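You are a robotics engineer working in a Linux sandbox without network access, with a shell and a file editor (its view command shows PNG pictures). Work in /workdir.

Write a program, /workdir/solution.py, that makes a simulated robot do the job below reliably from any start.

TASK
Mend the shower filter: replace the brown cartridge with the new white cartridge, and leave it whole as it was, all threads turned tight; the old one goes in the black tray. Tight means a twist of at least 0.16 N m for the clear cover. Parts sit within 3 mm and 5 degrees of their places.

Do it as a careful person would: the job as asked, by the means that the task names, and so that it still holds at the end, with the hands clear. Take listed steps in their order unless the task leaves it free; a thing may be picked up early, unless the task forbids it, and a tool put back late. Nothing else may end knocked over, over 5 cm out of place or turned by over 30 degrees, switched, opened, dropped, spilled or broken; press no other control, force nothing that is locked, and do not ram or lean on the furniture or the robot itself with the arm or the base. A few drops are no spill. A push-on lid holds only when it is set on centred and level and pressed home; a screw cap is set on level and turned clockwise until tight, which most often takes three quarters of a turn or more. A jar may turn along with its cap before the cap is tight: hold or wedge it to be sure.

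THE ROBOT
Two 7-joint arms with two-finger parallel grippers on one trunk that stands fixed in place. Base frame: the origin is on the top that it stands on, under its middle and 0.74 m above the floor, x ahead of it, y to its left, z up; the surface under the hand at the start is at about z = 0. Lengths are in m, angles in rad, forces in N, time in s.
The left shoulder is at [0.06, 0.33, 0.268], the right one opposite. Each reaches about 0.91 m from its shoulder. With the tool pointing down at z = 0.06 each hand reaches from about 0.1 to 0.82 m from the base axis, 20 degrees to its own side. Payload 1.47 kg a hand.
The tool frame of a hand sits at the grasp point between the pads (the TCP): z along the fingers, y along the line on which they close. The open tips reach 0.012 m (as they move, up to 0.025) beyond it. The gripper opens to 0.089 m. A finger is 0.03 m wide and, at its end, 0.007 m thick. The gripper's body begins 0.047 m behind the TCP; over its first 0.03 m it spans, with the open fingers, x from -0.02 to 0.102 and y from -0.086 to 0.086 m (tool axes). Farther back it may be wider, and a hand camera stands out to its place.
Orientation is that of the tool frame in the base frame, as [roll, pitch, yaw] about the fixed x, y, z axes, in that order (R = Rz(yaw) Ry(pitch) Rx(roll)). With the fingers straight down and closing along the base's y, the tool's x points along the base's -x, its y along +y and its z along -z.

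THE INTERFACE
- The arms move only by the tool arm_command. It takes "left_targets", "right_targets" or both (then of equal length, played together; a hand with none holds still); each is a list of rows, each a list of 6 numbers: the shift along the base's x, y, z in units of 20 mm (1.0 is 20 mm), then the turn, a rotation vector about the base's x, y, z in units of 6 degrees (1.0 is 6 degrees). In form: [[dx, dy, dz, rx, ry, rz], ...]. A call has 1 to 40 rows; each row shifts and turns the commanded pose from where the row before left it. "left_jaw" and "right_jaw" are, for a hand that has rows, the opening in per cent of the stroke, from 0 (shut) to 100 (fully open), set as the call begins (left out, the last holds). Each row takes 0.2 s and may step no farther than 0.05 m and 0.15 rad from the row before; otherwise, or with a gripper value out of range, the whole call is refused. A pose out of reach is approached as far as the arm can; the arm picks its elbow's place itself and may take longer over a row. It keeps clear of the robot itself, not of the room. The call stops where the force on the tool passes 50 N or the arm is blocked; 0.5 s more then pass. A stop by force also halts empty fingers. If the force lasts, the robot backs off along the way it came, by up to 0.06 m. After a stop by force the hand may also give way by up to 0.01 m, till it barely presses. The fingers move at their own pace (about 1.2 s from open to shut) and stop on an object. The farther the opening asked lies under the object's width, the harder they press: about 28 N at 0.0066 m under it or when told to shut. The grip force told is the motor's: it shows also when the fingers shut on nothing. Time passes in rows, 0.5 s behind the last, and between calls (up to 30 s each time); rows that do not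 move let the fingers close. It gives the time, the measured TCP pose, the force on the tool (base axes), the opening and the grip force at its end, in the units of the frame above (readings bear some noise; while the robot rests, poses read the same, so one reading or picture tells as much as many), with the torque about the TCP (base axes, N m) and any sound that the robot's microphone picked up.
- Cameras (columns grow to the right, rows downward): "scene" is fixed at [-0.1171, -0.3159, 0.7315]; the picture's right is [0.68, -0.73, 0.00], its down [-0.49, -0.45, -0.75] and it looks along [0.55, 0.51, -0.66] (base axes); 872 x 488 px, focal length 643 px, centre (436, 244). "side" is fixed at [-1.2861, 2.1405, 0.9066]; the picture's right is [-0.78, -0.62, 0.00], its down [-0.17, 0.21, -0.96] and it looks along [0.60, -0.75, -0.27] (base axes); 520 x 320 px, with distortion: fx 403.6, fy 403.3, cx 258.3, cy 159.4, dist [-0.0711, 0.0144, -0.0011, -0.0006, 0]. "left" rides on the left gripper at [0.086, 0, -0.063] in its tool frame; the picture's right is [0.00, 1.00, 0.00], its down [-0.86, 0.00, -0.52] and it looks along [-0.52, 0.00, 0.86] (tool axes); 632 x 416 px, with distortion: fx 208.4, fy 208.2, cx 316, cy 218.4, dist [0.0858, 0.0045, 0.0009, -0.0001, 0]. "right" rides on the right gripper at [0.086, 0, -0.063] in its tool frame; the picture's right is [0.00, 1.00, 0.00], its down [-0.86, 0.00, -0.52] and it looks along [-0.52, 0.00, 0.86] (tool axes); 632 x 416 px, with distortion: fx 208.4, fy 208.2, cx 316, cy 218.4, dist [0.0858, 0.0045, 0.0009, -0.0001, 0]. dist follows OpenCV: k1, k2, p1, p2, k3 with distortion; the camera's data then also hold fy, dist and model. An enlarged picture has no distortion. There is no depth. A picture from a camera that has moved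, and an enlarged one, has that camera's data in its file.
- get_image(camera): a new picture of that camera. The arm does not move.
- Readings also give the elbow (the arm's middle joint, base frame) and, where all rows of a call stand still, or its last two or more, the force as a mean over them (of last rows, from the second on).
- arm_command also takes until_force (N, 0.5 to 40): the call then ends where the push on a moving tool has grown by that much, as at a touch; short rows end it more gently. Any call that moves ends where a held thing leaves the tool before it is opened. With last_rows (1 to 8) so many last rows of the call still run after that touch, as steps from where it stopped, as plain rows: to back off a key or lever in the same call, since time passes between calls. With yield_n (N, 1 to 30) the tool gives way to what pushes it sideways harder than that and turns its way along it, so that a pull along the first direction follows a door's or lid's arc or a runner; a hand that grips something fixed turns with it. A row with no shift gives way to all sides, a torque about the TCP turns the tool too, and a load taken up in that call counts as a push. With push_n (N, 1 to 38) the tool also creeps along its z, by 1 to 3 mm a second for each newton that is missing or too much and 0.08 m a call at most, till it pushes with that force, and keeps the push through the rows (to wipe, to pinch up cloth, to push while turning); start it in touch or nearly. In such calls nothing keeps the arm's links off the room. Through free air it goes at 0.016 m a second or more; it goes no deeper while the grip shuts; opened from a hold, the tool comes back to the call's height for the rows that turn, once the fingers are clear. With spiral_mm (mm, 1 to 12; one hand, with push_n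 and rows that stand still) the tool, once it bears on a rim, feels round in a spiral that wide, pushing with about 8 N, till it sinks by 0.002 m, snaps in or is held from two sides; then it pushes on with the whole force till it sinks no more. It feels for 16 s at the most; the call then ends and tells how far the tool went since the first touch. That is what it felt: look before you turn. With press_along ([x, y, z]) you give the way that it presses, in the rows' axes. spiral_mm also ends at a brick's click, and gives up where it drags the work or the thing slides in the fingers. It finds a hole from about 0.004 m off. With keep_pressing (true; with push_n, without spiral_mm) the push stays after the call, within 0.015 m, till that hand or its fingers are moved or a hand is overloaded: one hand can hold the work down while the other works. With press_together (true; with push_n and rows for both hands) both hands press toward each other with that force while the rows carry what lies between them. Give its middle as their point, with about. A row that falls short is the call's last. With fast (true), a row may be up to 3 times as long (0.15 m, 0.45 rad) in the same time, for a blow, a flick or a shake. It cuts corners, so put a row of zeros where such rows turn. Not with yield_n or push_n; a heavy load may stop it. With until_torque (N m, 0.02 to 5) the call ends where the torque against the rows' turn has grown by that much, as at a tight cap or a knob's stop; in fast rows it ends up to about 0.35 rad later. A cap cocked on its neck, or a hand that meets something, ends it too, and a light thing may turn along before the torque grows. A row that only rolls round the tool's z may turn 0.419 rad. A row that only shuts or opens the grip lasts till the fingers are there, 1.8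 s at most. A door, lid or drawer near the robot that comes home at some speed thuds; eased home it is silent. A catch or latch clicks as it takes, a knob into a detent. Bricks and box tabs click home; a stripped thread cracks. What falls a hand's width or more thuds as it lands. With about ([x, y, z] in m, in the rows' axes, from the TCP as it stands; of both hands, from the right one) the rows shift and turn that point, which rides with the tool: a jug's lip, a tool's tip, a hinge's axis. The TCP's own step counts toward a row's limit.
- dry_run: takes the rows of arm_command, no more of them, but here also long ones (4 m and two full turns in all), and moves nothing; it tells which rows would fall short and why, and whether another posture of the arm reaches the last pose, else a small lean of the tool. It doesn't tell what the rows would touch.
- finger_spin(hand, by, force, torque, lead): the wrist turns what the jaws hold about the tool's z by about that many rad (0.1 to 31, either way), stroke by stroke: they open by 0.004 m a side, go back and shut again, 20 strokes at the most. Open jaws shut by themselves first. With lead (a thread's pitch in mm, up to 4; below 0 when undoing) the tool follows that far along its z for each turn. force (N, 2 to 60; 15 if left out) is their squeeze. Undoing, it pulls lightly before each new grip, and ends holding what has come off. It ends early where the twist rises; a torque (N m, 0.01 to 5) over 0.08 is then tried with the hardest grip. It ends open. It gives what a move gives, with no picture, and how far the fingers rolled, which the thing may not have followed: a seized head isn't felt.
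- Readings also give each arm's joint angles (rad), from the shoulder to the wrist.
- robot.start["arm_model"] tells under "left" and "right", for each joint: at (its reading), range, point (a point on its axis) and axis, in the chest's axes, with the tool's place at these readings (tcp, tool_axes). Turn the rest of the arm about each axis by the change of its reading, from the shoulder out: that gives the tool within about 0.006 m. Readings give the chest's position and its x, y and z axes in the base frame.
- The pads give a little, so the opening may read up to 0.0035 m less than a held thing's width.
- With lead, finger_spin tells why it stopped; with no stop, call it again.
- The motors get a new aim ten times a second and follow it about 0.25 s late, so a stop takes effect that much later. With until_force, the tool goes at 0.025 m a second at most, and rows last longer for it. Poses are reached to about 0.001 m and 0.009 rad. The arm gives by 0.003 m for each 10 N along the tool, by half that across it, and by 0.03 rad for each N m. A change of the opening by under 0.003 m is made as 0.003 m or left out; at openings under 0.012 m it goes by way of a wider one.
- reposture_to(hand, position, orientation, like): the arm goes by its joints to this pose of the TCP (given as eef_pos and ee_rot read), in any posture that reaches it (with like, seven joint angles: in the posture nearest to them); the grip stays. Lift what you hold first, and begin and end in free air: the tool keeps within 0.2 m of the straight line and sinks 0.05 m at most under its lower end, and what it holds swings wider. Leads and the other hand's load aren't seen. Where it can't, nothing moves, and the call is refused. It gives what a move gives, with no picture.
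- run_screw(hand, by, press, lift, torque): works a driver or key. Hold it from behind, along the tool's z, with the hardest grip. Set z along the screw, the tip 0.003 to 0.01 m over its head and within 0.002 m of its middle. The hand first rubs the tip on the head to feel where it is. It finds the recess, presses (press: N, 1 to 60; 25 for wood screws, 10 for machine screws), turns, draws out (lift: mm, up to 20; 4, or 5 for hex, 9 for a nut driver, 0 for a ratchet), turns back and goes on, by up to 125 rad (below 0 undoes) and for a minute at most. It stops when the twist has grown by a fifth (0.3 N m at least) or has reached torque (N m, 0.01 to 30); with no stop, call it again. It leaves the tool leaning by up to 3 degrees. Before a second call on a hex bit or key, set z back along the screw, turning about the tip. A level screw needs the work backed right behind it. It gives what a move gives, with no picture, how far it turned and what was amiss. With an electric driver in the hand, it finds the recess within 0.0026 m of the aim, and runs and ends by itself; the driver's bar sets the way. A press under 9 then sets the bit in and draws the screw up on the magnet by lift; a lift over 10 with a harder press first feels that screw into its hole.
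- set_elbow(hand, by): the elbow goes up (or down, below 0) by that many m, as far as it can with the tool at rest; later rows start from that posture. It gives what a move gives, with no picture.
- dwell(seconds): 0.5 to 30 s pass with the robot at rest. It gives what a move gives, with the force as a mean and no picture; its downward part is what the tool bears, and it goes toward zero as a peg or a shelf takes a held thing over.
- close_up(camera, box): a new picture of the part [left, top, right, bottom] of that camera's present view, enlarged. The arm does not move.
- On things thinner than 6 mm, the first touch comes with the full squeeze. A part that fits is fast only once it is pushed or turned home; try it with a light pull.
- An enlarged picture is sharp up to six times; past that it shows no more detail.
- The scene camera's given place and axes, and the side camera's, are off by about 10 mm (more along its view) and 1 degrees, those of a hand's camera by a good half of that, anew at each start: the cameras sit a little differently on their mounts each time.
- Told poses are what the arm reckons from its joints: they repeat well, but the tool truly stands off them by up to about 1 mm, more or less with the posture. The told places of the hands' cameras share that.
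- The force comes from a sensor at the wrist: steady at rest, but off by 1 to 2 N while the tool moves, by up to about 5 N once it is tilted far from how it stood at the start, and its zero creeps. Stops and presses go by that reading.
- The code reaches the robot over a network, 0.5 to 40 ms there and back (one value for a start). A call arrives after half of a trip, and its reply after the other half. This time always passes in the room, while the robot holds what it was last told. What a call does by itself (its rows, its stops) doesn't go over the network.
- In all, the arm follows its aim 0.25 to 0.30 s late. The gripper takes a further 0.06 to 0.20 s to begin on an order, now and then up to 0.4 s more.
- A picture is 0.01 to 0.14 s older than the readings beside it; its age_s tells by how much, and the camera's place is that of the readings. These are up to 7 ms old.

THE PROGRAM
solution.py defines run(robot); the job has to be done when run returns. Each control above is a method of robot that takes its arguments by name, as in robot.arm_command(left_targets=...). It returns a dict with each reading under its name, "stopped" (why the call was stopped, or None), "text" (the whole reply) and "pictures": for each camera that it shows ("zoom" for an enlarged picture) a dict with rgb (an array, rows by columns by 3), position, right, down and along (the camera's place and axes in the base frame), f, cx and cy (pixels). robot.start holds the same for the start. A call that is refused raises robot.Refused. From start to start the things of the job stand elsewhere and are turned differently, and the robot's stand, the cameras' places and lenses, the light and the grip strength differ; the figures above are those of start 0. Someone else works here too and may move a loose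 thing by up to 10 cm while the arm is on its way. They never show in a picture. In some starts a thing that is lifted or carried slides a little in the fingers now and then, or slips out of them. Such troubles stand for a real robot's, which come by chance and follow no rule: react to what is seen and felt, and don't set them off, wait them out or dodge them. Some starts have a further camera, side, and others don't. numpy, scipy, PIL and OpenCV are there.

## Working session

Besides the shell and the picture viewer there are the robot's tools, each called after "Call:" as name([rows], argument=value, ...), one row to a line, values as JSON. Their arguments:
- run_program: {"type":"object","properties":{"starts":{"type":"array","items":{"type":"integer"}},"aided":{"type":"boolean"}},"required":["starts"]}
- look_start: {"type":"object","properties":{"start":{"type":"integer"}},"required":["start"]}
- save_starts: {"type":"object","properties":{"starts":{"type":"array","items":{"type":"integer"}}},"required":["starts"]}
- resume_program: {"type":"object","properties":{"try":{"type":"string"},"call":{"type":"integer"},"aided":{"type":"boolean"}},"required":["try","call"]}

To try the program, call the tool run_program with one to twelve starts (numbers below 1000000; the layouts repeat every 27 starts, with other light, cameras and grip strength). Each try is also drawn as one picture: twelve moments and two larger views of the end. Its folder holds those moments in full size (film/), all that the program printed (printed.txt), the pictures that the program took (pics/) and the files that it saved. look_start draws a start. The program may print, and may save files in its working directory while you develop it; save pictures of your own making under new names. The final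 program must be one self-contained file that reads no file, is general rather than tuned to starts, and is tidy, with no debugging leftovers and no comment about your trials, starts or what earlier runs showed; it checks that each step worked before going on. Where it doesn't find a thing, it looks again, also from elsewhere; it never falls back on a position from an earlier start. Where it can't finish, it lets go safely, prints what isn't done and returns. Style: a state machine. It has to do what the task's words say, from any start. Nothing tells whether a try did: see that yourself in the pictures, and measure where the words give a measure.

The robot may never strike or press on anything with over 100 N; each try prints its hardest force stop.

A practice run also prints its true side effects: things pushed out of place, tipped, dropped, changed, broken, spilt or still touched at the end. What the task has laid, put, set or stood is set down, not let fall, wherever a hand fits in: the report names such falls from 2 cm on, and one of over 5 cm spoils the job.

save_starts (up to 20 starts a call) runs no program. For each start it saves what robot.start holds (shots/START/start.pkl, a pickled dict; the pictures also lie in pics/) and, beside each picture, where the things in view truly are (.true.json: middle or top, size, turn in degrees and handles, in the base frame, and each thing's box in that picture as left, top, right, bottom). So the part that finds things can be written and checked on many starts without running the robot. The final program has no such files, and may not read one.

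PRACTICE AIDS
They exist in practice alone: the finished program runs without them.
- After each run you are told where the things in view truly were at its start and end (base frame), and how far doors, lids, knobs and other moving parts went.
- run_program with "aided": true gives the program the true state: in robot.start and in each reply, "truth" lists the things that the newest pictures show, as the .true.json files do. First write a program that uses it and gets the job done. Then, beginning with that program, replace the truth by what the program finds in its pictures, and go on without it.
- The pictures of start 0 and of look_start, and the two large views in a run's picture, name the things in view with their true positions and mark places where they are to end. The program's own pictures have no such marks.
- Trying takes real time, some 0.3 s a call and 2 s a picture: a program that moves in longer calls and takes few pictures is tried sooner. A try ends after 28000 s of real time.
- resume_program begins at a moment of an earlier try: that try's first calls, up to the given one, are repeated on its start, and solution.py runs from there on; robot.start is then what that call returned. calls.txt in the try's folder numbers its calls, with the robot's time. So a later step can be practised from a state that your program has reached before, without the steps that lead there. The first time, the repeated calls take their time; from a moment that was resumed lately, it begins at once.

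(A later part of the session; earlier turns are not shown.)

```bash
cd /workdir/dev; ls; wc -l src/*.py; cat build.sh; cat src/p1.py
```

```text
a1.py
a2.py
build.sh
common.py
ed.py
f1.txt
f2.txt
fake.py
fakeall.sh
g1.py
l1.py
lg.sh
lib0.py
m.png
m0.png
m1.png
m2.png
mont.py
mounts.pkl
p3_old.py
rec.py
src
st.sh
t1.py
v1.py
v2.py
v3.py
v4.py
v5.py
v6.py
v7.py
v8.py
vis.py
vs.py
   74 src/debug.py
  538 src/p1.py
  302 src/p2a.py
  224 src/p2b.py
  627 src/p3.py
   39 src/stub.py
 1804 total
#!/bin/bash
# build.sh stub|debug|final
cd /workdir/dev/src
case $1 in
 stub) cat p1.py stub.py p3.py debug.py;;
 debug) cat p1.py p2a.py p2b.py p3.py debug.py;;
 final) cat p1.py p2a.py p2b.py p3.py;;
esac > /workdir/solution.py
python3 -m pyflakes /workdir/solution.py 2>/dev/null; python3 -c "import ast;ast.parse(open('/workdir/solution.py').read())"; wc -l /workdir/solution.py
"""Replace the cartridge of a shower filter with a two-armed robot.

The filter is a stack: body, cartridge (push fit), sieve (loose), seal (push
fit) and a screwed cover.  One hand, the worker, handles the parts from above;
the other, the helper, holds the filter down while the push fits are pulled.
Things are found by matching their outlines in the hand cameras' pictures.
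The job itself is the state machine in class Job.
"""
from collections import Counter
from contextlib import suppress
from dataclasses import dataclass, field
from enum import Enum, auto
from functools import cached_property
from itertools import product

import cv2
import numpy as np
from scipy.spatial.transform import Rotation

X, Y, Z = np.eye(3)
DEG = np.pi / 180


class Stuck(Exception):
    """A step cannot be carried out."""


class NoWay(Stuck):
    """An arm has no clear posture or path for a move."""


class Lost(Stuck):
    """A thing is not where it was last known to be."""

    def __init__(self, thing, how):
        super().__init__(f"the {thing.kind} {how}")
        self.thing = thing


# ---------------------------------------------------------------- geometry

def turn(axis, angle):
    """Rotation matrices about a unit axis, one for each angle."""
    cross = np.cross(np.eye(3), axis)
    angle = np.asarray(angle, float)[..., None, None]
    return np.eye(3) + np.sin(angle) * cross + (1 - np.cos(angle)) * (cross @ cross)


def apply(rotation, vector):
    return (rotation @ np.asarray(vector)[..., None])[..., 0]


def inverse(rotation):
    return np.swapaxes(rotation, -1, -2)


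def dot(a, b):
    return np.einsum("...i,...i", a, b)


def norm(vector):
    return np.sqrt(dot(vector, vector))


def unit(vector):
    return vector / np.maximum(norm(vector), 1e-12)[..., None]


def wrap(angle):
    return (angle + np.pi) % (2 * np.pi) - np.pi


def bearing(vector):
    return np.arctan2(vector[1], vector[0])


def at_height(point, z):
    return np.array([point[0], point[1], z])


def hand_axes(heading, lean=0.0):
    """Tool axes with the fingers down, leaning toward where the camera looks."""
    return turn(Z, heading) @ turn(Y, -lean) @ np.diag([-1.0, 1.0, -1.0])


def tip_reach(opening):
    """How far the finger tips stand beyond the TCP; they swing on 55 mm links."""
    return np.sqrt(0.055 ** 2 - ((opening - 0.017) / 2) ** 2) - 0.0296


# ------------------------------------------------------------------ things

@dataclass(frozen=True)
class Part:
    radius: float
    height: float
    seat: float        # height of its underside in the whole filter
    mouth: float       # height at which it meets the part that takes it
    grip_at: float     # height of the finger tips over its underside
    grip_width: float


OLD, NEW, SIEVE, SEAL, COVER = "brown cartridge", "white cartridge", "sieve", "seal", "cover"
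BODY, SCRAP, SPARES, LEAFLET = "filter", "black tray", "spares tray", "leaflet"
PARTS = {
    OLD: Part(0.020, 0.097, 0.012, 0.047, 0.076, 0.0115),
    NEW: Part(0.020, 0.097, 0.012, 0.047, 0.046, 0.040),
    SIEVE: Part(0.020, 0.010, 0.082, 0.109, 0.0015, 0.040),
    SEAL: Part(0.0135, 0.010, 0.092, 0.109, 0.0015, 0.027),
    COVER: Part(0.029, 0.085, 0.035, 0.109, 0.042, 0.058),
}
TRAYS = {SCRAP: (0.065, 0.080, 0.022), SPARES: (0.105, 0.1125, 0.016)}  # half sides, height
TRAY_FLOOR, TRAY_WALL = 0.005, 0.008
DRUM = 0.070  # height of a cartridge without its stem
SHEET_HALF, SHEET_FOOT, SHEET_TOP = 0.21, np.array([0, -0.0965, 0.002]), np.array([0, 0.045, 0.265])


@dataclass
class Thing:
    kind: str
    foot: np.ndarray  # the middle of its underside
    axes: np.ndarray = field(default_factory=lambda: np.eye(3))

    @property
    def middle(self):
        return self.foot + self.axes[:, 2] * (PARTS[self.kind].height / 2 if self.kind in PARTS else 0)

    @property
    def tilt(self):
        return np.arccos(np.clip(self.axes[2, 2], -1, 1))

    @property
    def fallen(self):
        return self.tilt > 25 * DEG

    @property
    def bottom(self):
        """The height of this part's lowest point."""
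        part = PARTS[self.kind]
        return self.middle[2] - part.height / 2 * abs(np.cos(self.tilt)) - part.radius * np.sin(self.tilt)

    @property
    def grip_width(self):
        return 2 * PARTS[self.kind].radius if self.fallen else PARTS[self.kind].grip_width

    def axis_at(self, z):
        return self.foot + self.axes[:, 2] * (z - self.foot[2]) / self.axes[2, 2]

    def moved(self, shift, rotation=np.eye(3), about=0.0):
        return Thing(self.kind, rotation @ (self.foot - about) + about + shift, rotation @ self.axes)

    def covers(self, points):
        """Whether points lie over this tray."""
        return (np.abs((points - self.foot) @ self.axes)[..., :2] < TRAYS[self.kind][:2]).all(-1)

    def corners(self):
        """Points round what the thing stands on."""
        a, b = TRAYS.get(self.kind, (SHEET_HALF, -SHEET_FOOT[1]) if self.kind == LEAFLET else (0.02, 0.02))[:2]
        return [self.foot + self.axes @ (x, y, 0) for x, y in product((-a, a), (-b, b))]

    def solids(self):
        """Boxes (three half sizes) and cylinders (two), with middle and axes."""
        square = np.eye(3)
        if self.kind in PARTS:
            part = PARTS[self.kind]
            return [((part.radius, part.height / 2), Z * part.height / 2, square)]
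        if self.kind == BODY:
            return [((0.029, 0.0235), Z * 0.0235, square), ((0.049, 0.013, 0.016), Z * 0.016, square)]
        if self.kind in TRAYS:
            a, b, h = TRAYS[self.kind]
            w = TRAY_WALL / 2
            return ([((a, b, TRAY_FLOOR), np.zeros(3), square)]
                    + [((w, b, h), X * s * (a - w), square) for s in (-1, 1)]
                    + [((a, w, h), Y * s * (b - w), square) for s in (-1, 1)])
        slope = SHEET_TOP - SHEET_FOOT
        return [((SHEET_HALF, norm(slope) / 2, 0.006), SHEET_FOOT + slope / 2,
                 turn(X, np.arctan2(slope[2], slope[1]))),
                ((SHEET_HALF, 0.05, 0.15), Y * 0.045, square)]

    def distance(self, points):
        """Signed distance of points from the thing's surface."""
        local = (points - self.foot) @ self.axes
        nearest = np.inf
        for half, middle, axes in self.solids():
            p = np.abs((local - middle) @ axes)
            if len(half) == 2:
                p = np.stack([norm(p[..., :2]), p[..., 2]], -1)
            out = p - half
            nearest = np.minimum(nearest, norm(np.maximum(out, 0)) + np.minimum(out.max(-1), 0))
        return nearest


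# -------------------------------------------------------------------- arms

STROKE = 0.0888
GIVE = 0.0003  # m per N along the tool
# Balls that cover the right arm with all joints at zero: link, x, y, z from the shoulder, radius.
LINK_BALLS = np.array([
    (0, 0, 0, -.22, .06), (0, 0, 0, -.16, .055), (0, 0, 0, -.11, .055),
    (1, 0, .02, -.07, .06), (1, 0, .075, -.04, .055), (1, 0, .07, 0, .06),
    (2, 0, -.01, 0, .065), (2, 0, 0, .07, .06), (2, 0, 0, .13, .06),
    (3, 0, 0, .18, .06), (3, .03, .03, .24, .055), (3, .0525, .025, .293, .055),
    (3, .0525, -.03, .293, .055), (4, .0525, -.07, .293, .058), (4, .015, -.08, .35, .05),
    (4, -.025, -.07, .41, .055), (4, -.025, -.01, .41, .055), (4, -.025, 0, .46, .05),
    (5, -.025, 0, .51, .05), (5, -.025, -.05, .57, .045), (5, -.025, -.062, .6355, .048),
    (6, -.025, -.02, .6355, .047), (6, -.025, .028, .6355, .047), (6, -.065, .018, .6355, .047),
    (6, -.101, 0, .625, .043), (6, -.101, 0, .668, .042)])
# Balls that cover the gripper's body, the box on its back and the camera, in tool axes.
HAND_BALLS = np.array([
    (0, 0, -.172, .044), (0, .012, -.13, .038), (0, -.012, -.13, .038),
    (0, .022, -.095, .033), (0, -.022, -.095, .033),
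    (0, .03, -.066, .025), (0, 0, -.066, .025), (0, -.03, -.066, .025),
    (-.042, .007, -.093, .018), (-.042, -.007, -.093, .018), (-.042, 0, -.11, .02),
    (.06, 0, -.11, .013), (.094, 0, -.083, .021)])
MAST_BALLS = np.array([(.01, 0, .03, .06)] + [(.02 - .27 * z, 0, z, .04) for z in np.arange(.08, .7, .05)])


class Arm:
    """Kinematics, readings and plain moves of one arm."""

    def __init__(self, robot, side, readings):
        self.robot, self.side, self.readings = robot, side, readings
        model = robot.start["arm_model"][side]
        chest = np.array(robot.start["chest position"])
        self.limits = np.array(model["range"])
        self.pivots, self.spindles = np.array(model["point"]) + chest, unit(np.array(model["axis"]))
        frames = self.frames(-np.array(model["at"]))
        self.pivots = np.array([r @ p + t for (r, t), p in zip(frames, self.pivots)])
        self.spindles = np.round([r @ a for (r, _), a in zip(frames, self.spindles)])
        rotation, shift = frames[7]
        self.zero_tcp = rotation @ (model["tcp"] + chest) + shift
        self.zero_axes = np.round(rotation @ np.array(model["tool_axes"]).T)
        self.shoulder = self.pivots[0]
        self.sense = self.spindles[0, 2]  # the arms are mirror images
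        self.outward = np.sign(self.shoulder[1])
        self.load = None          # the held part, as a Thing in tool axes
        self.mount = np.zeros(6)  # correction of the camera's told place and axes
        self.calibrated = False

    # Kinematics, each for any array of postures.

    def frames(self, q):
        rotation, shift = turn(Z, 0 * q[..., 0]), 0 * q[..., :3]
        frames = [(rotation, shift)]
        for i, (pivot, spindle) in enumerate(zip(self.pivots, self.spindles)):
            step = turn(spindle, q[..., i])
            shift = shift + apply(rotation, pivot - step @ pivot)
            rotation = rotation @ step
            frames.append((rotation, shift))
        return frames

    def pose_at(self, q):
        rotation, shift = self.frames(q)[7]
        return rotation @ self.zero_tcp + shift, rotation @ self.zero_axes

    def postures(self, tcp, axes, roll):
        """The four postures that give a tool pose with the last joint at roll; NaN for none."""
        upper, fore = self.pivots[3] - self.shoulder, self.pivots[5] - self.pivots[3]
        wrist = axes @ self.zero_axes.T @ turn(Z, -self.sense * roll)
        span = tcp - wrist @ (self.zero_tcp - self.pivots[5]) - self.shoulder
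        with np.errstate(invalid="ignore", divide="ignore"):
            bend = np.arccos((norm(span) ** 2 - upper @ upper - fore @ fore) / (2 * norm(upper) * norm(fore)))
            q4 = bend + np.arctan2(upper[0], upper[2]) - np.arctan2(fore[0], fore[2])
            chord, line, hinge = unit(upper + turn(Y, q4) @ fore), unit(span), wrist[..., 1]
            slant = q4 - np.arctan2(chord[..., 0], chord[..., 2])
            along = (hinge * line).sum(-1)
            across = hinge - along[..., None] * line
            cosine = (-along / np.tan(slant) / norm(across))[..., None]
            sine = np.sqrt(1 - cosine ** 2)
        flat = np.stack([chord, np.cross(Y, chord), np.broadcast_to(Y, chord.shape)], -2)
        found = []
        for elbow, flip in product((-1, 1), repeat=2):
            normal = cosine * unit(across) + elbow * sine * np.cross(line, unit(across))
            ball = np.stack([line, normal, np.cross(line, normal)], -1) @ flat
            rest = inverse(ball @ turn(Y, q4)) @ wrist
            found.append(np.stack([
                self.sense * np.arctan2(flip * ball[..., 1, 2], flip * ball[..., 0, 2]),
                flip * np.arccos(np.clip(ball[..., 2, 2], -1, 1)),
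                self.sense * np.arctan2(flip * ball[..., 2, 1], -flip * ball[..., 2, 0]),
                q4,
                self.sense * np.arctan2(-rest[..., 0, 1], rest[..., 1, 1]),
                np.arctan2(-rest[..., 2, 0], rest[..., 2, 2]),
                np.broadcast_to(wrap(roll), q4.shape)], -1))
        return np.array(found)

    def easy_roll(self, tcp, axes):
        """The last joint's angle that turns the wrist toward the shoulder."""
        back = apply(self.zero_axes @ inverse(axes), self.shoulder - tcp)
        return -self.sense * np.arctan2(back[..., 1], back[..., 0])

    def balls(self, q, opening=None):
        """Middles, radii and links of the balls round the arm; fingers and load are link 8."""
        opening = self.opening if opening is None else opening
        tip, half = tip_reach(opening), opening / 2
        knuckles = [(0, s * (half + out), z, radius) for s in (-1, 1) for out, z, radius in
                    ((0.034, 2 * tip - 0.092, 0.013), (0.012, tip - 0.05, 0.016))]
        fingers = [(x, s * (half + 0.004), tip - back, 0.007) for s, x, back in
                   product((-1, 1), (-0.009, 0.009), (0.007, 0.025))]
        if self.load:
            part = PARTS[self.load.kind]
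            end = min(part.radius, part.height / 2)
            fingers += [(*(self.load.foot + self.load.axes[:, 2] * h), part.radius)
                        for h in np.linspace(end, part.height - end, 3)]
        hand = np.vstack([HAND_BALLS, knuckles, fingers])
        middles = np.vstack([LINK_BALLS[:, 1:4] * (1, -self.outward, 1) + self.shoulder,
                             hand[:, :3] @ self.zero_axes.T + self.zero_tcp])
        links = np.r_[LINK_BALLS[:, 0], [7] * (len(hand) - len(fingers)), [8] * len(fingers)]
        placed = [middles[np.minimum(links, 7) == i] @ inverse(rotation) + shift[..., None, :]
                  for i, (rotation, shift) in enumerate(self.frames(q))]
        return np.concatenate(placed, -2), np.r_[LINK_BALLS[:, 4], hand[:, 3]], links

    # Readings.

    def read(self, name):
        return np.array(self.readings[f"{self.side}_{name}"], float)

    tcp = property(lambda self: self.read("eef_pos"))
    axes = property(lambda self: Rotation.from_euler("xyz", self.read("ee_rot")).as_matrix())
    heading = property(lambda self: np.arctan2(-self.axes[0, 1], self.axes[1, 1]))
    joints = property(lambda self: self.read("joint angles"))
    opening = property(lambda self: float(self.read("grip_width")))
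    push = property(lambda self: self.read("force")[2])
    twist = property(lambda self: self.read("moment")[2])

    def carried(self):
        """The held part in base axes."""
        return Thing(self.load.kind, self.tcp + self.axes @ self.load.foot, self.axes @ self.load.axes)

    def take(self, thing):
        self.load = Thing(thing.kind, (thing.foot - self.tcp) @ self.axes, self.axes.T @ thing.axes)

    # Moves.

    def call(self, control, **arguments):
        reply = getattr(self.robot, control)(**arguments)
        self.readings.update(reply)
        if self.load and "left the tool" in (reply["stopped"] or ""):
            self.readings.update(self.robot.dwell(seconds=1.5))
        if self.load and self.opening < 0.005:
            lost, self.load = self.carried(), None
            raise Lost(lost, "slipped from the fingers")
        return reply

    def rows(self, steps, **options):
        """Play steps (shift in m, turn in rad); tell whether they ran to their end."""
        options[f"{self.side}_targets"] = (np.array(steps) / np.repeat([0.02, 6 * DEG], 3)).tolist()
        return not self.call("arm_command", **options)["stopped"]

    def rest(self, rows=2, **options):
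        self.rows(np.zeros((rows, 6)), **options)

    def jaw(self, opening):
        self.rest(1, **{f"{self.side}_jaw": float(np.clip(100 * opening / STROKE, 0, 100))})

    def grip(self, width, name):
        self.jaw(0.0)
        if not -0.0045 < width - self.opening < (0.012 if name == SEAL else 0.0045):
            raise Stuck(f"the {self.side} hand has no proper grip on the {name}")

    def glide(self, tcp, axes=None, pace=0.02, **options):
        """Move in a straight line, by pace in each row."""
        swing = np.zeros(3) if axes is None else Rotation.from_matrix(axes @ self.axes.T).as_rotvec()
        count = int(np.clip(np.ceil(max(norm(tcp - self.tcp) / pace, norm(swing) / 0.12)), 1, 40))
        return self.rows([np.r_[tcp - self.tcp, swing] / count] * count, **options)

    def rise(self, by, pace=0.02):
        self.glide(self.tcp + Z * by, pace=pace)

    def settle(self, tcp, axes, within=0.002):
        """Reach a pose in free air."""
        for _ in range(3):
            if norm((tcp - self.tcp) * (1, 1, 0.3)) < within and np.abs(axes - self.axes).max() < 0.01:
                break
            self.glide(tcp, axes, pace=0.01)

    def feel(self, tcp, force=4.0, axes=None, pace=0.004):
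        """Move until the pose is reached or something holds the tool; tell which."""
        for _ in range(4):
            before = self.tcp
            if self.glide(tcp, axes, pace, until_force=force):
                return norm(tcp - self.tcp) < 0.003 + GIVE * force
            if norm(self.tcp - before) < 0.001:
                break
        return False

    def spin(self, angle, pace=0.4, **options):
        """Turn the upright tool counterclockwise as seen from above."""
        count = max(1, int(np.ceil(abs(angle) / pace)))
        return self.rows([np.r_[0, 0, 0, Z * angle / count]] * count, **options)

    def bear(self, height, force):
        """Push straight down to a height or a force, in steps that undo the arm's sideways give."""
        start, axes, sunk = self.tcp, self.axes, 0.0
        for _ in range(40):
            before = self.tcp[2]
            if before < height + 0.0005 or self.push > force:
                break
            self.glide(at_height(start, max(before - min(sunk, 0.002), height) - 0.0015), axes, pace=0.002)
            sunk = before - self.tcp[2]

    def ease(self):
        """Take back the downward push that the arm's give has stored."""
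        start, axes = self.tcp, self.axes
        for _ in range(8):
            if self.push < 4:
                break
            self.glide(at_height(start, self.tcp[2] + GIVE * min(1.2 * self.push, 10)), axes)


# ---------------------------------------------------------------- planning

@dataclass
class Plan:
    cost: float
    option: int
    poses: list
    postures: np.ndarray


class Planner:
    """Chooses postures and joint paths that keep the arms off the things and each other."""

    def __init__(self, arms, things):
        self.arms, self.things = arms, things
        self.random = np.random.default_rng(0)

    def other(self, arm):
        return next(a for a in self.arms if a is not arm)

    def clearance(self, arm, q, opening=None, touching=(), other_q=None):
        """The narrowest gap for each posture; the gripper may meet the things in touching."""
        middles, radii, links = arm.balls(q, opening)
        gaps = middles[..., 2] - radii
        if touching:
            gaps[..., links == 8] = 1.0
        if LEAFLET not in self.things:  # the tallest thing may stand anywhere
            gaps[..., links >= 4] -= SHEET_TOP[2]
        for name, thing in self.things.items():
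            points = middles
            if touching and thing.kind in TRAYS:  # fingers may go down to a tray's floor
                points = middles.copy()
                points[..., links == 8, 2] = np.maximum(points[..., links == 8, 2], radii[links == 8] + 0.016)
            gap = thing.distance(points) - radii
            if name in touching:
                gap[..., links >= 7] = 1.0
            gaps = np.minimum(gaps, gap)
        least = gaps[..., links >= 2].min(-1)

        def between(mine, theirs, their_radii):
            a = middles[..., mine, :]
            square = (a * a).sum(-1)[..., None] + (theirs * theirs).sum(-1)[..., None, :] - 2 * a @ inverse(theirs)
            return (np.sqrt(np.abs(square)) - radii[mine, None] - their_radii).min((-1, -2))

        other = self.other(arm)
        theirs, their_radii, _ = other.balls(other.joints if other_q is None else other_q)
        trunk = links <= 2
        return np.min([least, between(links >= 2, theirs, their_radii) - 0.008,
                       between(links >= 2, MAST_BALLS[:, :3], MAST_BALLS[:, 3]) - 0.008,
                       between(links >= 6, middles[..., trunk, :], radii[trunk])], 0)

    def plans(self, arm, options, rolls=np.arange(-180, 180, 30) * DEG, bias=0.0, gap=0.003, **context):
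        """Clear postures, best first, for options that each are a short run of tool poses."""
        tcp = np.array([[pose[0] for pose in option] for option in options])
        axes = np.array([[pose[1] for pose in option] for option in options])
        roll = arm.easy_roll(tcp[:, :1], axes[:, :1]) + np.array(rolls)[:, None, None]
        q = arm.postures(tcp, axes, roll)
        first, twin = q[..., :1, :], q[[1, 0, 3, 2]]
        q = np.where((norm(twin - first) < norm(q - first))[..., None], twin, q).reshape(-1, tcp.shape[1], 7)
        option = np.arange(len(q)) % len(options)
        slack = np.minimum(q - arm.limits[:, 0], arm.limits[:, 1] - q).min((1, 2))
        change = np.ptp(q, axis=1).max(-1)
        keep = (slack > 0.08) & (change < 1.0) & (q[..., 3].min(1) > 0.7) & (q[..., 5].min(1) > 0.15)
        q, option, slack, change = q[keep], option[keep], slack[keep], change[keep]
        if not len(q):
            return []
        gaps = self.clearance(arm, q, **context).min(1)
        rotation, shift = arm.frames(q[:, -1])[3]
        elbow = (rotation @ arm.pivots[3] + shift)[:, 2]
        cost = (0.06 / np.clip(gaps, 0.001, 0.04) + 0.1 / np.minimum(slack, 0.5) + change - 4 * elbow
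                + 0.5 * np.abs(q[:, 0, 2]) + 0.8 * np.abs(q[:, 0, 4]) + 0.15 * norm(q[:, 0] - arm.joints)
                + np.broadcast_to(bias, len(options))[option])
        return [Plan(cost[i], option[i], options[option[i]], q[i]) for i in np.argsort(cost) if gaps[i] > gap]

    def raised(self, arm, q, by):
        """The posture near q with the tool that much higher, or q if there is none."""
        tcp, axes = arm.pose_at(q)
        near = arm.postures(tcp + Z * by, axes, q[6] + np.linspace(-0.3, 0.3, 13)).reshape(-1, 7)
        near = near[((near > arm.limits[:, 0] + 0.05) & (near < arm.limits[:, 1] - 0.05)).all(1)]
        return near[np.argmin(norm(near - q))] if len(near) else q

    def route(self, arm, goal):
        """Postures that lead to the goal by clear straight lines of the joints, or None."""
        start = arm.joints
        ends = np.array([start, goal])
        end_gaps, end_tcps = self.clearance(arm, ends), arm.pose_at(ends)[0]

        def clear(stops):
            q = np.vstack([np.linspace(a, b, 3 + int(norm(b - a) / 0.06)) for a, b in zip([start] + stops, stops)])
            wanted = (end_gaps - 0.003 + 0.1 * norm(arm.pose_at(q)[0][:, None] - end_tcps)).min(1)
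            return (self.clearance(arm, q) > np.minimum(wanted, 0.022)).all()

        lifts = [[]] + [[self.raised(arm, q, by) for q in which] for by in (0.05, 0.11, 0.2)
                        for which in ([start], [goal], [start, goal])]
        for stops in lifts:
            if clear(stops + [goal]):
                return stops + [goal]
        first, last = self.raised(arm, start, 0.11), self.raised(arm, goal, 0.11)
        for spread in np.linspace(0.1, 1.0, 150):
            via = (first + last) / 2 + self.random.normal(0, spread, 7)
            via = np.clip(via, arm.limits[:, 0] + 0.1, arm.limits[:, 1] - 0.1)
            for stops in ([via, goal], [first, via, last, goal]):
                if clear(stops):
                    return stops
        return None

    def travel(self, arm, plans):
        """Take the arm to the first posture of the best plan that it can get to."""
        for plan in plans[:8]:
            stops = self.route(arm, plan.postures[0])
            try:
                if stops and all(self.swing(arm, q) for q in stops):
                    return plan
            except arm.robot.Refused:
                continue
        raise NoWay(f"the {arm.side} arm has no clear way")

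    def swing(self, arm, goal):
        """Follow a straight line of the joints, in pieces so short that the robot keeps to it."""
        line = arm.pose_at(np.linspace(arm.joints, goal, 12))[0]
        bulge = norm(line - np.linspace(line[0], line[-1], 12)).max()
        if bulge > 0.12 or line[:, 2].min() < line[[0, -1], 2].min() - 0.03:
            return self.swing(arm, (arm.joints + goal) / 2) and self.swing(arm, goal)
        tcp, axes = arm.pose_at(goal)
        if np.abs(goal - arm.joints).max() > 0.01:
            arm.call("reposture_to", hand=arm.side, position=tcp.tolist(), like=goal.tolist(),
                     orientation=Rotation.from_matrix(axes).as_euler("xyz").tolist())
        return norm(arm.tcp - tcp) < 0.01 and np.abs(goal - arm.joints).max() < 0.5
```

```bash
cd /workdir/dev; cat src/p2a.py
```

```text
# ------------------------------------------------------------------ shapes

# Looks against the table's grey: log of red/green, blue/green and brightness; then their spreads.
TINTS = {
    "brass": (0.2, -0.62, -0.3, 0.09, 0.28, 0.55), "wood": (0.21, -0.32, 0.0, 0.06, 0.12, 0.4),
    "tan": (0.21, -0.44, -0.2, 0.06, 0.15, 0.4), "brown": (0.33, -0.42, -1.1, 0.09, 0.16, 0.5),
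    "red": (0.95, -0.08, -0.8, 0.3, 0.16, 0.75), "black": (0.0, 0.02, -1.1, 0.08, 0.09, 0.42),
    "white": (0.02, -0.01, 0.38, 0.05, 0.07, 0.25), "steel": (0.04, -0.03, -0.1, 0.07, 0.1, 0.7),
    "glass": (-0.03, 0.01, -0.38, 0.06, 0.08, 0.35), "grey": (0.0, 0.0, -0.05, 0.05, 0.07, 0.35),
}
# Turned parts in mm: walls (radius, from, to), rims (radius, height) and rings of a tint.
CARTRIDGE = ([(20, 1.2, 70), (6, 70, 95.8)], [(20, 1.2), (20, 7), (20, 63), (20, 70), (6, 70), (6, 95.8), (4.8, 97)])
TURNED = {
    OLD: (*CARTRIDGE, [(20, 20, "brown"), (20, 50, "brown"), (14, 70, "tan"), (10, 0, "tan")]),
    NEW: (*CARTRIDGE, [(20, 35, "steel"), (14, 70, "white"), (10, 0, "white")]),
    SIEVE: ([(20, 0, 10)], [(20, 0), (20, 10), (7.6, 0), (7.6, 10)], [(13, 0, "steel"), (13, 10, "steel")]),
    SEAL: ([(13.5, 0, 10)], [(13.5, 0), (13.5, 10), (7.6, 0), (7.6, 10)],
           [(10.5, 0, "red"), (13.5, 5, "red"), (10.5, 10, "red")]),
    COVER: ([(29, 0, 82)], [(29.3, 0), (29.2, 15.6), (29, 76), (29, 82), (26, 85)],
            [(29, 40, "glass"), (15, 85, "steel")]),
    BODY: ([(29, 0, 35), (24, 35, 47)], [(29, 1), (29, 35), (24, 35), (24, 47), (21.7, 47)], []),
}
PORT = ([(12.5, 28, 37), (10.5, 37, 49)], [(10.5, 37), (10.5, 49), (7, 49)], [(10.5, 41, "brass"), (10.5, 45, "brass")])
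PORT_HEIGHT = 0.0175
# The leaflet's border and ruled lines, in mm across and up the sheet, and spots of its print.
SHEET_LINES = [(-210, 0, 210, 0), (-210, 0, -210, 300), (210, 0, 210, 300), (-210, 300, 210, 300),
               (-200, 143, 50, 143), (-101, 12, -101, 240), (0, 143, 0, 240), (101, 143, 101, 240), (52, 12, 52, 125)]
SHEET_SPOTS = [(188, 259, "red"), (150, 217, "red"), (70, 66, "tan"), (186, 66, "tan")] + [
    (across, up, "white") for across, up in product((-190, -85, 25, 195), (25, 105, 160, 235))]


class Shape:
    """What shows of things: points of edges with their direction, spots of a tint, and round walls."""

    def __init__(self, things, step):
        self.step, self.edges, self.spots, self.walls = step, [], [], []
        closed = any(thing.kind == COVER for thing in things)
        for thing in things:
            if closed and thing.kind not in (BODY, COVER):
                continue
            if thing.kind in TURNED:
                self.add_turned(thing.foot, thing.axes, *TURNED[thing.kind])
            else:
                self.add_flat(thing)
            if thing.kind == BODY:
                for side in (-1, 1):
                    self.add_turned(thing.foot + thing.axes[:, 2] * PORT_HEIGHT,
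                                    thing.axes @ turn(Y, side * np.pi / 2), *PORT)
        self.edges, self.spots = np.vstack(self.edges), np.vstack(self.spots)

    def add_flat(self, thing):
        if thing.kind == LEAFLET:
            sheet = np.array([X, unit(SHEET_TOP - SHEET_FOOT)]) / 1000
            lines = SHEET_FOOT + np.reshape(SHEET_LINES, (-1, 2, 2)) @ sheet
            spots = [(SHEET_FOOT + (across, up) @ sheet, tint) for across, up, tint in SHEET_SPOTS]
        else:
            size, ring = np.array(TRAYS[thing.kind]), [(-1, -1), (1, -1), (1, 1), (-1, 1)]
            lines = [(size * (*ring[i - 1], z), size * (*ring[i], z)) for i in range(4) for z in (0.1, 0.9)]
            spots = [(size * (x, y, 0.5), "black" if thing.kind == SCRAP else "wood")
                     for x, y in product((-0.75, 0, 0.75), repeat=2)]
            spots += [(size * (x, y, 0) + 0.03 * np.array([x, y, 0]), "grey") for x, y in ((-1, 0), (1, 0), (0, -1), (0, 1))]
        for start, end in thing.foot + np.array(lines) @ thing.axes.T:
            points = np.linspace(start, end, 3 + int(norm(end - start) / (4 * self.step)))[1:-1]
            self.edges += [np.r_[point, unit(end - start)] for point in points]
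        self.spots += [np.r_[thing.foot + thing.axes @ point, TINTS[tint]] for point, tint in spots]

    def add_turned(self, foot, axes, walls, rims, rings):
        def circle(radius, height, step):
            count = max(6, int(2 * np.pi * radius / 1000 / step))
            out = turn(Z, np.arange(count) * 2 * np.pi / count) @ X @ axes.T
            return foot + (radius * out + height * axes[:, 2]) / 1000, np.cross(axes[:, 2], out)

        for radius, start, end in np.array(walls) / 1000:
            self.walls.append((foot + axes[:, 2] * start, axes[:, 2], end - start, radius * np.linalg.det(axes)))
        self.edges += [np.hstack(circle(*rim, self.step)) for rim in rims]
        for radius, height, tint in rings:
            self.spots += [np.r_[point, TINTS[tint]] for point in circle(radius, height, 0.011)[0]]

    def outline(self, eye):
        """Points and directions of all edges, with the walls' flanks, for each place of the eye."""
        found = [np.broadcast_to(self.edges, eye.shape[:-1] + self.edges.shape)]
        for base, axis, length, radius in self.walls:
            out = eye - base - ((eye - base) @ axis)[..., None] * axis
            cosine = np.minimum(radius / norm(out), 1)[..., None]
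            count = int(length / self.step + 0.3)
            for side in (-1, 1):
                flank = base + radius * (cosine * unit(out) + side * np.sqrt(1 - cosine ** 2) * np.cross(axis, unit(out)))
                points = flank[..., None, :] + np.outer((np.arange(count) + 0.5) * length / max(count, 1), axis)
                found.append(np.concatenate([points, np.broadcast_to(axis, points.shape)], -1))
        found = np.concatenate(found, -2)
        return found[..., :3], found[..., 3:]

    def shows(self, points, eye):
        """Whether no wall stands between each point and the eye."""
        ray = eye[..., None, :] - points
        free = np.ones(ray.shape[:-1], bool)
        for base, axis, length, radius in self.walls:
            start = points - base
            height, climb = start @ axis, ray @ axis + 1e-9
            a = dot(ray, ray) - climb ** 2 + 1e-12
            b = (dot(start, ray) - height * climb) / a
            c = (dot(start, start) - height ** 2 - (radius - 0.0002) ** 2) / a
            half = np.sqrt(np.maximum(b * b - c, 0))
            middle, span = (length / 2 - height) / climb, (length / 2 - 0.0001) / np.abs(climb)
            free &= np.maximum(np.maximum(-b - half, middle - span), 0) >= np.minimum(half - b, middle + span)
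        return free


# ---------------------------------------------------------------- pictures

def grid(middle, reach, step):
    """Points on the table round a middle."""
    x, y = np.meshgrid(*(step * np.arange(-int(r / step), int(r / step) + 1) for r in np.broadcast_to(reach, 2)))
    return at_height(middle, 0) + np.c_[x.ravel(), y.ravel(), 0 * x.ravel()]


def look_up(image, pixels, *layer):
    column, row = (np.clip(pixels[..., i] + 0.5, 0, image.shape[1 - i] - 1).astype(int) for i in (0, 1))
    return image[(row, column, *layer)]


WORKPLACE = (0.42, 0.0), (0.36, 0.55)  # middle and reach of the table's part where things may stand
TABLE = grid(*WORKPLACE, 0.03)


class View:
    """A picture of a hand camera."""

    def __init__(self, arm, picture, balls):
        self.arm, self.picture, self.balls = arm, picture, balls
        self.hand = arm.tcp, arm.axes
        self.size = np.array(picture["rgb"].shape[1::-1])
        self.rgb = cv2.GaussianBlur(np.float32(picture["rgb"]), (0, 0), 1.0)
        self.focal = np.array([picture["f"], picture.get("fy", picture["f"])])
        self.centre = np.array([picture["cx"], picture["cy"]])
        self.dist = picture.get("dist", np.zeros(5))
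        tone = np.sqrt(self.rgb + 40)
        self.slopes = [cv2.Sobel(tone, -1, *way, scale=1 / 8) for way in ((1, 0), (0, 1))]
        self.grain = np.median(norm(self.slopes[0][::3, ::3]))

    @property
    def pose(self):
        told = np.array([self.picture[name] for name in ("right", "down", "along")]).T
        return (self.picture["position"] + told @ self.arm.mount[:3],
                told @ Rotation.from_rotvec(self.arm.mount[3:]).as_matrix())

    @cached_property
    def depths(self):
        """How far the view is free of the robot, for each square of 8 pixels."""
        eye, axes = self.pose
        grid = np.dstack(np.meshgrid(*(np.arange(4.0, size + 4, 8) for size in self.size)))
        flat = cv2.undistortPoints(((grid - self.centre) / self.focal).reshape(-1, 2), np.eye(3), self.dist)[:, 0]
        middles, radii = self.balls[:, :3] - eye, self.balls[:, 3] + 0.003
        along = unit(np.c_[flat, np.ones(len(flat))]) @ (middles @ axes).T
        hit = (dot(middles, middles) - along ** 2 < radii ** 2) & (along > 0.05)
        return np.where(hit, along, np.inf).min(1).reshape(grid.shape[:2])

    @cached_property
    def tints(self):
        """The picture in the terms of TINTS."""
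        red, green, blue = np.log(self.rgb + 3).transpose(2, 0, 1)
        tints = np.dstack([red - green, blue - green, green])
        pixels = self.project(TABLE)
        return tints - np.median(look_up(tints, pixels[self.sees(TABLE, pixels)]), 0)

    @cached_property
    def gaps(self):
        """The distance from each pixel to the nearest edge, for each of eight directions of the normal."""
        best = np.argmax(self.slopes[0] ** 2 + self.slopes[1] ** 2, -1)[..., None]
        dx, dy = (np.take_along_axis(slope, best, -1)[..., 0] / self.grain for slope in self.slopes)
        edges, angle = cv2.Canny(np.int16(10 * dx), np.int16(10 * dy), 25, 45, L2gradient=True) > 0, np.arctan2(dy, dx)
        return np.dstack([cv2.distanceTransform(np.uint8(~edges | (np.abs(np.sin(angle - way)) > 0.35)), cv2.DIST_L2, 3)
                          for way in np.arange(8) * np.pi / 8])

    def project(self, points):
        eye, axes = self.pose
        local = (points - eye) @ axes
        flat = np.clip(local[..., :2] / np.maximum(local[..., 2:], 1e-3), -3, 3)
        k1, k2, p1, p2, _ = self.dist
        r2, skew = dot(flat, flat)[..., None], np.array([p2, p1])
        return self.centre + self.focal * (flat * (1 + r2 * (k1 + k2 * r2) + 2 * (flat @ skew)[..., None]) + r2 * skew)

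    def frame(self, points, margin):
        """A box round points as the camera sees them from where its hand is now."""
        points = (points[:, None] + margin * np.array([X, Y, -X, -Y])).reshape(-1, 3)
        pixels = self.project((points - self.arm.tcp) @ self.arm.axes @ self.hand[1].T + self.hand[0])
        low, high = np.clip([pixels.min(0), pixels.max(0)], 0, self.size)
        half = np.maximum(high - low, self.size / 6) / 2
        middle = np.clip((low + high) / 2, half, self.size - half)
        return np.r_[middle - half, middle + half].astype(int).tolist()

    def blank(self, thing):
        """Leave out the part of the picture that a thing fills."""
        outline = self.project(Shape([thing], 0.008).edges[:, :3])
        cv2.fillConvexPoly(self.depths, cv2.convexHull(np.int32(outline / 8)), 0)

    def sees(self, points, pixels):
        inside = (np.abs(pixels - self.size / 2) < self.size / 2 - 3).all(-1)
        return inside & (norm(points - self.pose[0]) < look_up(self.depths, pixels / 8 - 0.5))

    def trace(self, shape):
        """Pixels of a shape's outline, their normals, and which of them show."""
        eye = self.pose[0]
        points, directions = shape.outline(eye)
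        pixels = self.project(points)
        normals = unit(self.project(points + 1e-4 * directions) - pixels)[:, ::-1] * (1, -1)
        return pixels, normals, shape.shows(points, eye) & self.sees(points, pixels)

    def colouring(self, shape, feet, axes, hastily):
        """How much better than the bare table the picture suits a shape's tints, for each pose."""
        points = shape.spots[:, :3] @ inverse(axes) + feet[:, None]
        pixels, wanted, spread = self.project(points), shape.spots[:, 3:6], shape.spots[:, 6:]
        suits, bare = (np.exp(-0.5 * norm((tints - wanted) / spread) ** 2) for tints in (look_up(self.tints, pixels), 0))
        facing = suits >= 0 if hastily else shape.shows(shape.spots[:, :3], apply(inverse(axes), self.pose[0] - feet))
        return ((suits - bare) * (facing & self.sees(points, pixels))).sum(1) / np.maximum(facing.sum(1), 1)

    def edging(self, shape, feet, axes, slack):
        """How much of a shape's outline lies near edges, and how much of it is in view, for each pose."""
        eye = apply(inverse(axes), self.pose[0] - feet)
        local, directions = shape.outline(eye)
        points = local @ inverse(axes) + feet[:, None]
        pixels = self.project(points)
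        run = self.project(points + 1e-4 * directions @ inverse(axes)) - pixels
        way = np.rint(np.arctan2(run[..., 1], run[..., 0]) * 8 / np.pi).astype(int)
        blur = 0.8 + slack * self.focal[0] / norm(points - self.pose[0])
        along, athwart = (np.exp(-0.5 * (look_up(self.gaps, pixels, (way + by) % 8) / blur) ** 2) for by in (4, 0))
        facing = shape.shows(local, eye)
        share = (facing & self.sees(points, pixels)) / np.maximum(facing.sum(1), 1)[:, None]
        return dot(along - 0.5 * athwart - 0.1, share), share.sum(1)

    def crossings(self, pixels, normals, offsets):
        """How clear an edge is at each offset along each normal, and where exactly it lies."""
        tangents = normals[:, ::-1] * (1, -1)
        line = np.float32(pixels[:, None] + offsets[:, None] * normals[:, None])
        dx, dy = (np.mean([cv2.remap(slope, line + np.float32(aside * tangents[:, None]), None, cv2.INTER_LINEAR)
                           for aside in (-2, 0, 2)], 0) for slope in self.slopes)
        across, along = (norm(dx * way[:, 0, None, None] + dy * way[:, 1, None, None]) for way in (normals, tangents))
        before, after = np.roll(across, 1, 1), np.roll(across, -1, 1)
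        peak = (across > before) & (across >= after) & (across > 2 * along)
        exact = offsets + peak * 0.5 * (after - before) / np.maximum(2 * across - before - after, 1e-9)
        return peak * across ** 3 / (across ** 3 + (3 * self.grain) ** 3), exact

    def match(self, placed, spread, step=0.002):
        """Find the offsets for which the outline of placed(offsets) lies on edges, and how much of it does."""
        random, best = np.random.default_rng(0), np.zeros(len(spread))
        for rough in (True, False):
            origin = best
            pixels, normals, shown = self.trace(Shape(placed(origin * spread), step))
            if shown.mean() < 0.15:
                return best * spread, 0.0
            moved = [self.project(Shape(placed((origin + nudge) * spread), step).outline(self.pose[0])[0])
                     for nudge in 0.01 * np.eye(len(best))]
            rates = dot(moved - pixels, normals).T[shown] / 0.01
            reach = int(np.clip(2.5 * rough * np.percentile(norm(rates), 90), 6, 120))
            clear, exact = self.crossings(pixels[shown], normals[shown], np.arange(-reach, reach + 1.0))
            tries, width = best[None], 1.0
            while rough and width * reach > 3:
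                blur = max(width * reach / 14, 1.0)
                near = cv2.GaussianBlur(cv2.dilate(clear, np.ones((1, 2 * int(blur) + 1))), (0, 1), blur)
                tries = np.vstack([tries, random.choice(tries, 1500) + random.normal(0, width, (1500, len(best)))])
                columns = np.clip(np.rint(tries @ rates.T).astype(int) + reach, 0, 2 * reach)
                merit = near[np.arange(len(rates)), columns].mean(1) - 0.004 * dot(tries, tries)
                tries, width = tries[np.argsort(-merit)[:60]], width / 2.2
            best = tries[0]
            for blur in (2.5, 2.0, 1.5, 1.2, 1.2):
                miss = exact - (rates @ (best - origin))[:, None]
                pull = clear * np.exp(-0.5 * (miss / blur) ** 2)
                weights = pull / (pull.sum(1, keepdims=True) + 0.2)
                best = best + np.linalg.solve((rates.T * weights.sum(1)) @ rates + 4 * np.eye(len(best)),
                                              rates.T @ dot(weights, miss) - 4 * best)
        return best * spread, pull.max(1).mean()


def sift(views, group, feet, axes, step, count=1, fallen=False):
    """The likeliest places of a group of things, with their scores, near given poses of its first thing."""
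    first, random = group[0], np.random.default_rng(0)
    shape = Shape([thing.moved(-first.foot, first.axes.T, first.foot) for thing in group], 0.008)
    middle = (first.middle - first.foot) @ first.axes

    def best(feet, axes, slack, keep):
        scores = np.zeros(len(feet))
        for view, some in product(views, np.array_split(np.arange(len(feet)), 1 + len(feet) // 500)):
            scores[some] += view.colouring(shape, feet[some], axes[some], hastily=not slack)
            scores[some] += slack and view.edging(shape, feet[some], axes[some], slack)[0]
        order = np.argsort(-scores)[:keep]
        return scores[order], feet[order], axes[order]

    _, feet, axes = best(*best(feet, axes, 0, 6000)[1:], step / 2, 300)
    found = []
    while len(feet) and len(found) < 2 * count + 1:
        foot, turned = feet[:1], axes[:1]
        for width in np.repeat([1.0, 0.5, 0.25], 1 + fallen):
            nudges = np.vstack([np.zeros(6), random.normal(0, 0.6 * width, (200 if fallen else 80, 6))])
            nudges *= (step, step, step * fallen, 0.2 * fallen, 0.2 * fallen, 0.12)
            turns = Rotation.from_rotvec(nudges[:, 3:]).as_matrix() @ turned
            score, foot, turned = best(foot + nudges[:, :3] + (turned - turns) @ middle, turns, width * step / 3, 1)
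        found.append((score[0], [t.moved(foot[0] - first.foot, turned[0] @ first.axes.T, first.foot) for t in group]))
        apart = (norm(feet - feet[0]) > 2.5 * step) | (np.abs(axes - axes[0]).max((1, 2)) > 0.6)
        feet, axes = feet[apart], axes[apart]
    return sorted(found, key=lambda place: -place[0])[:count]
```

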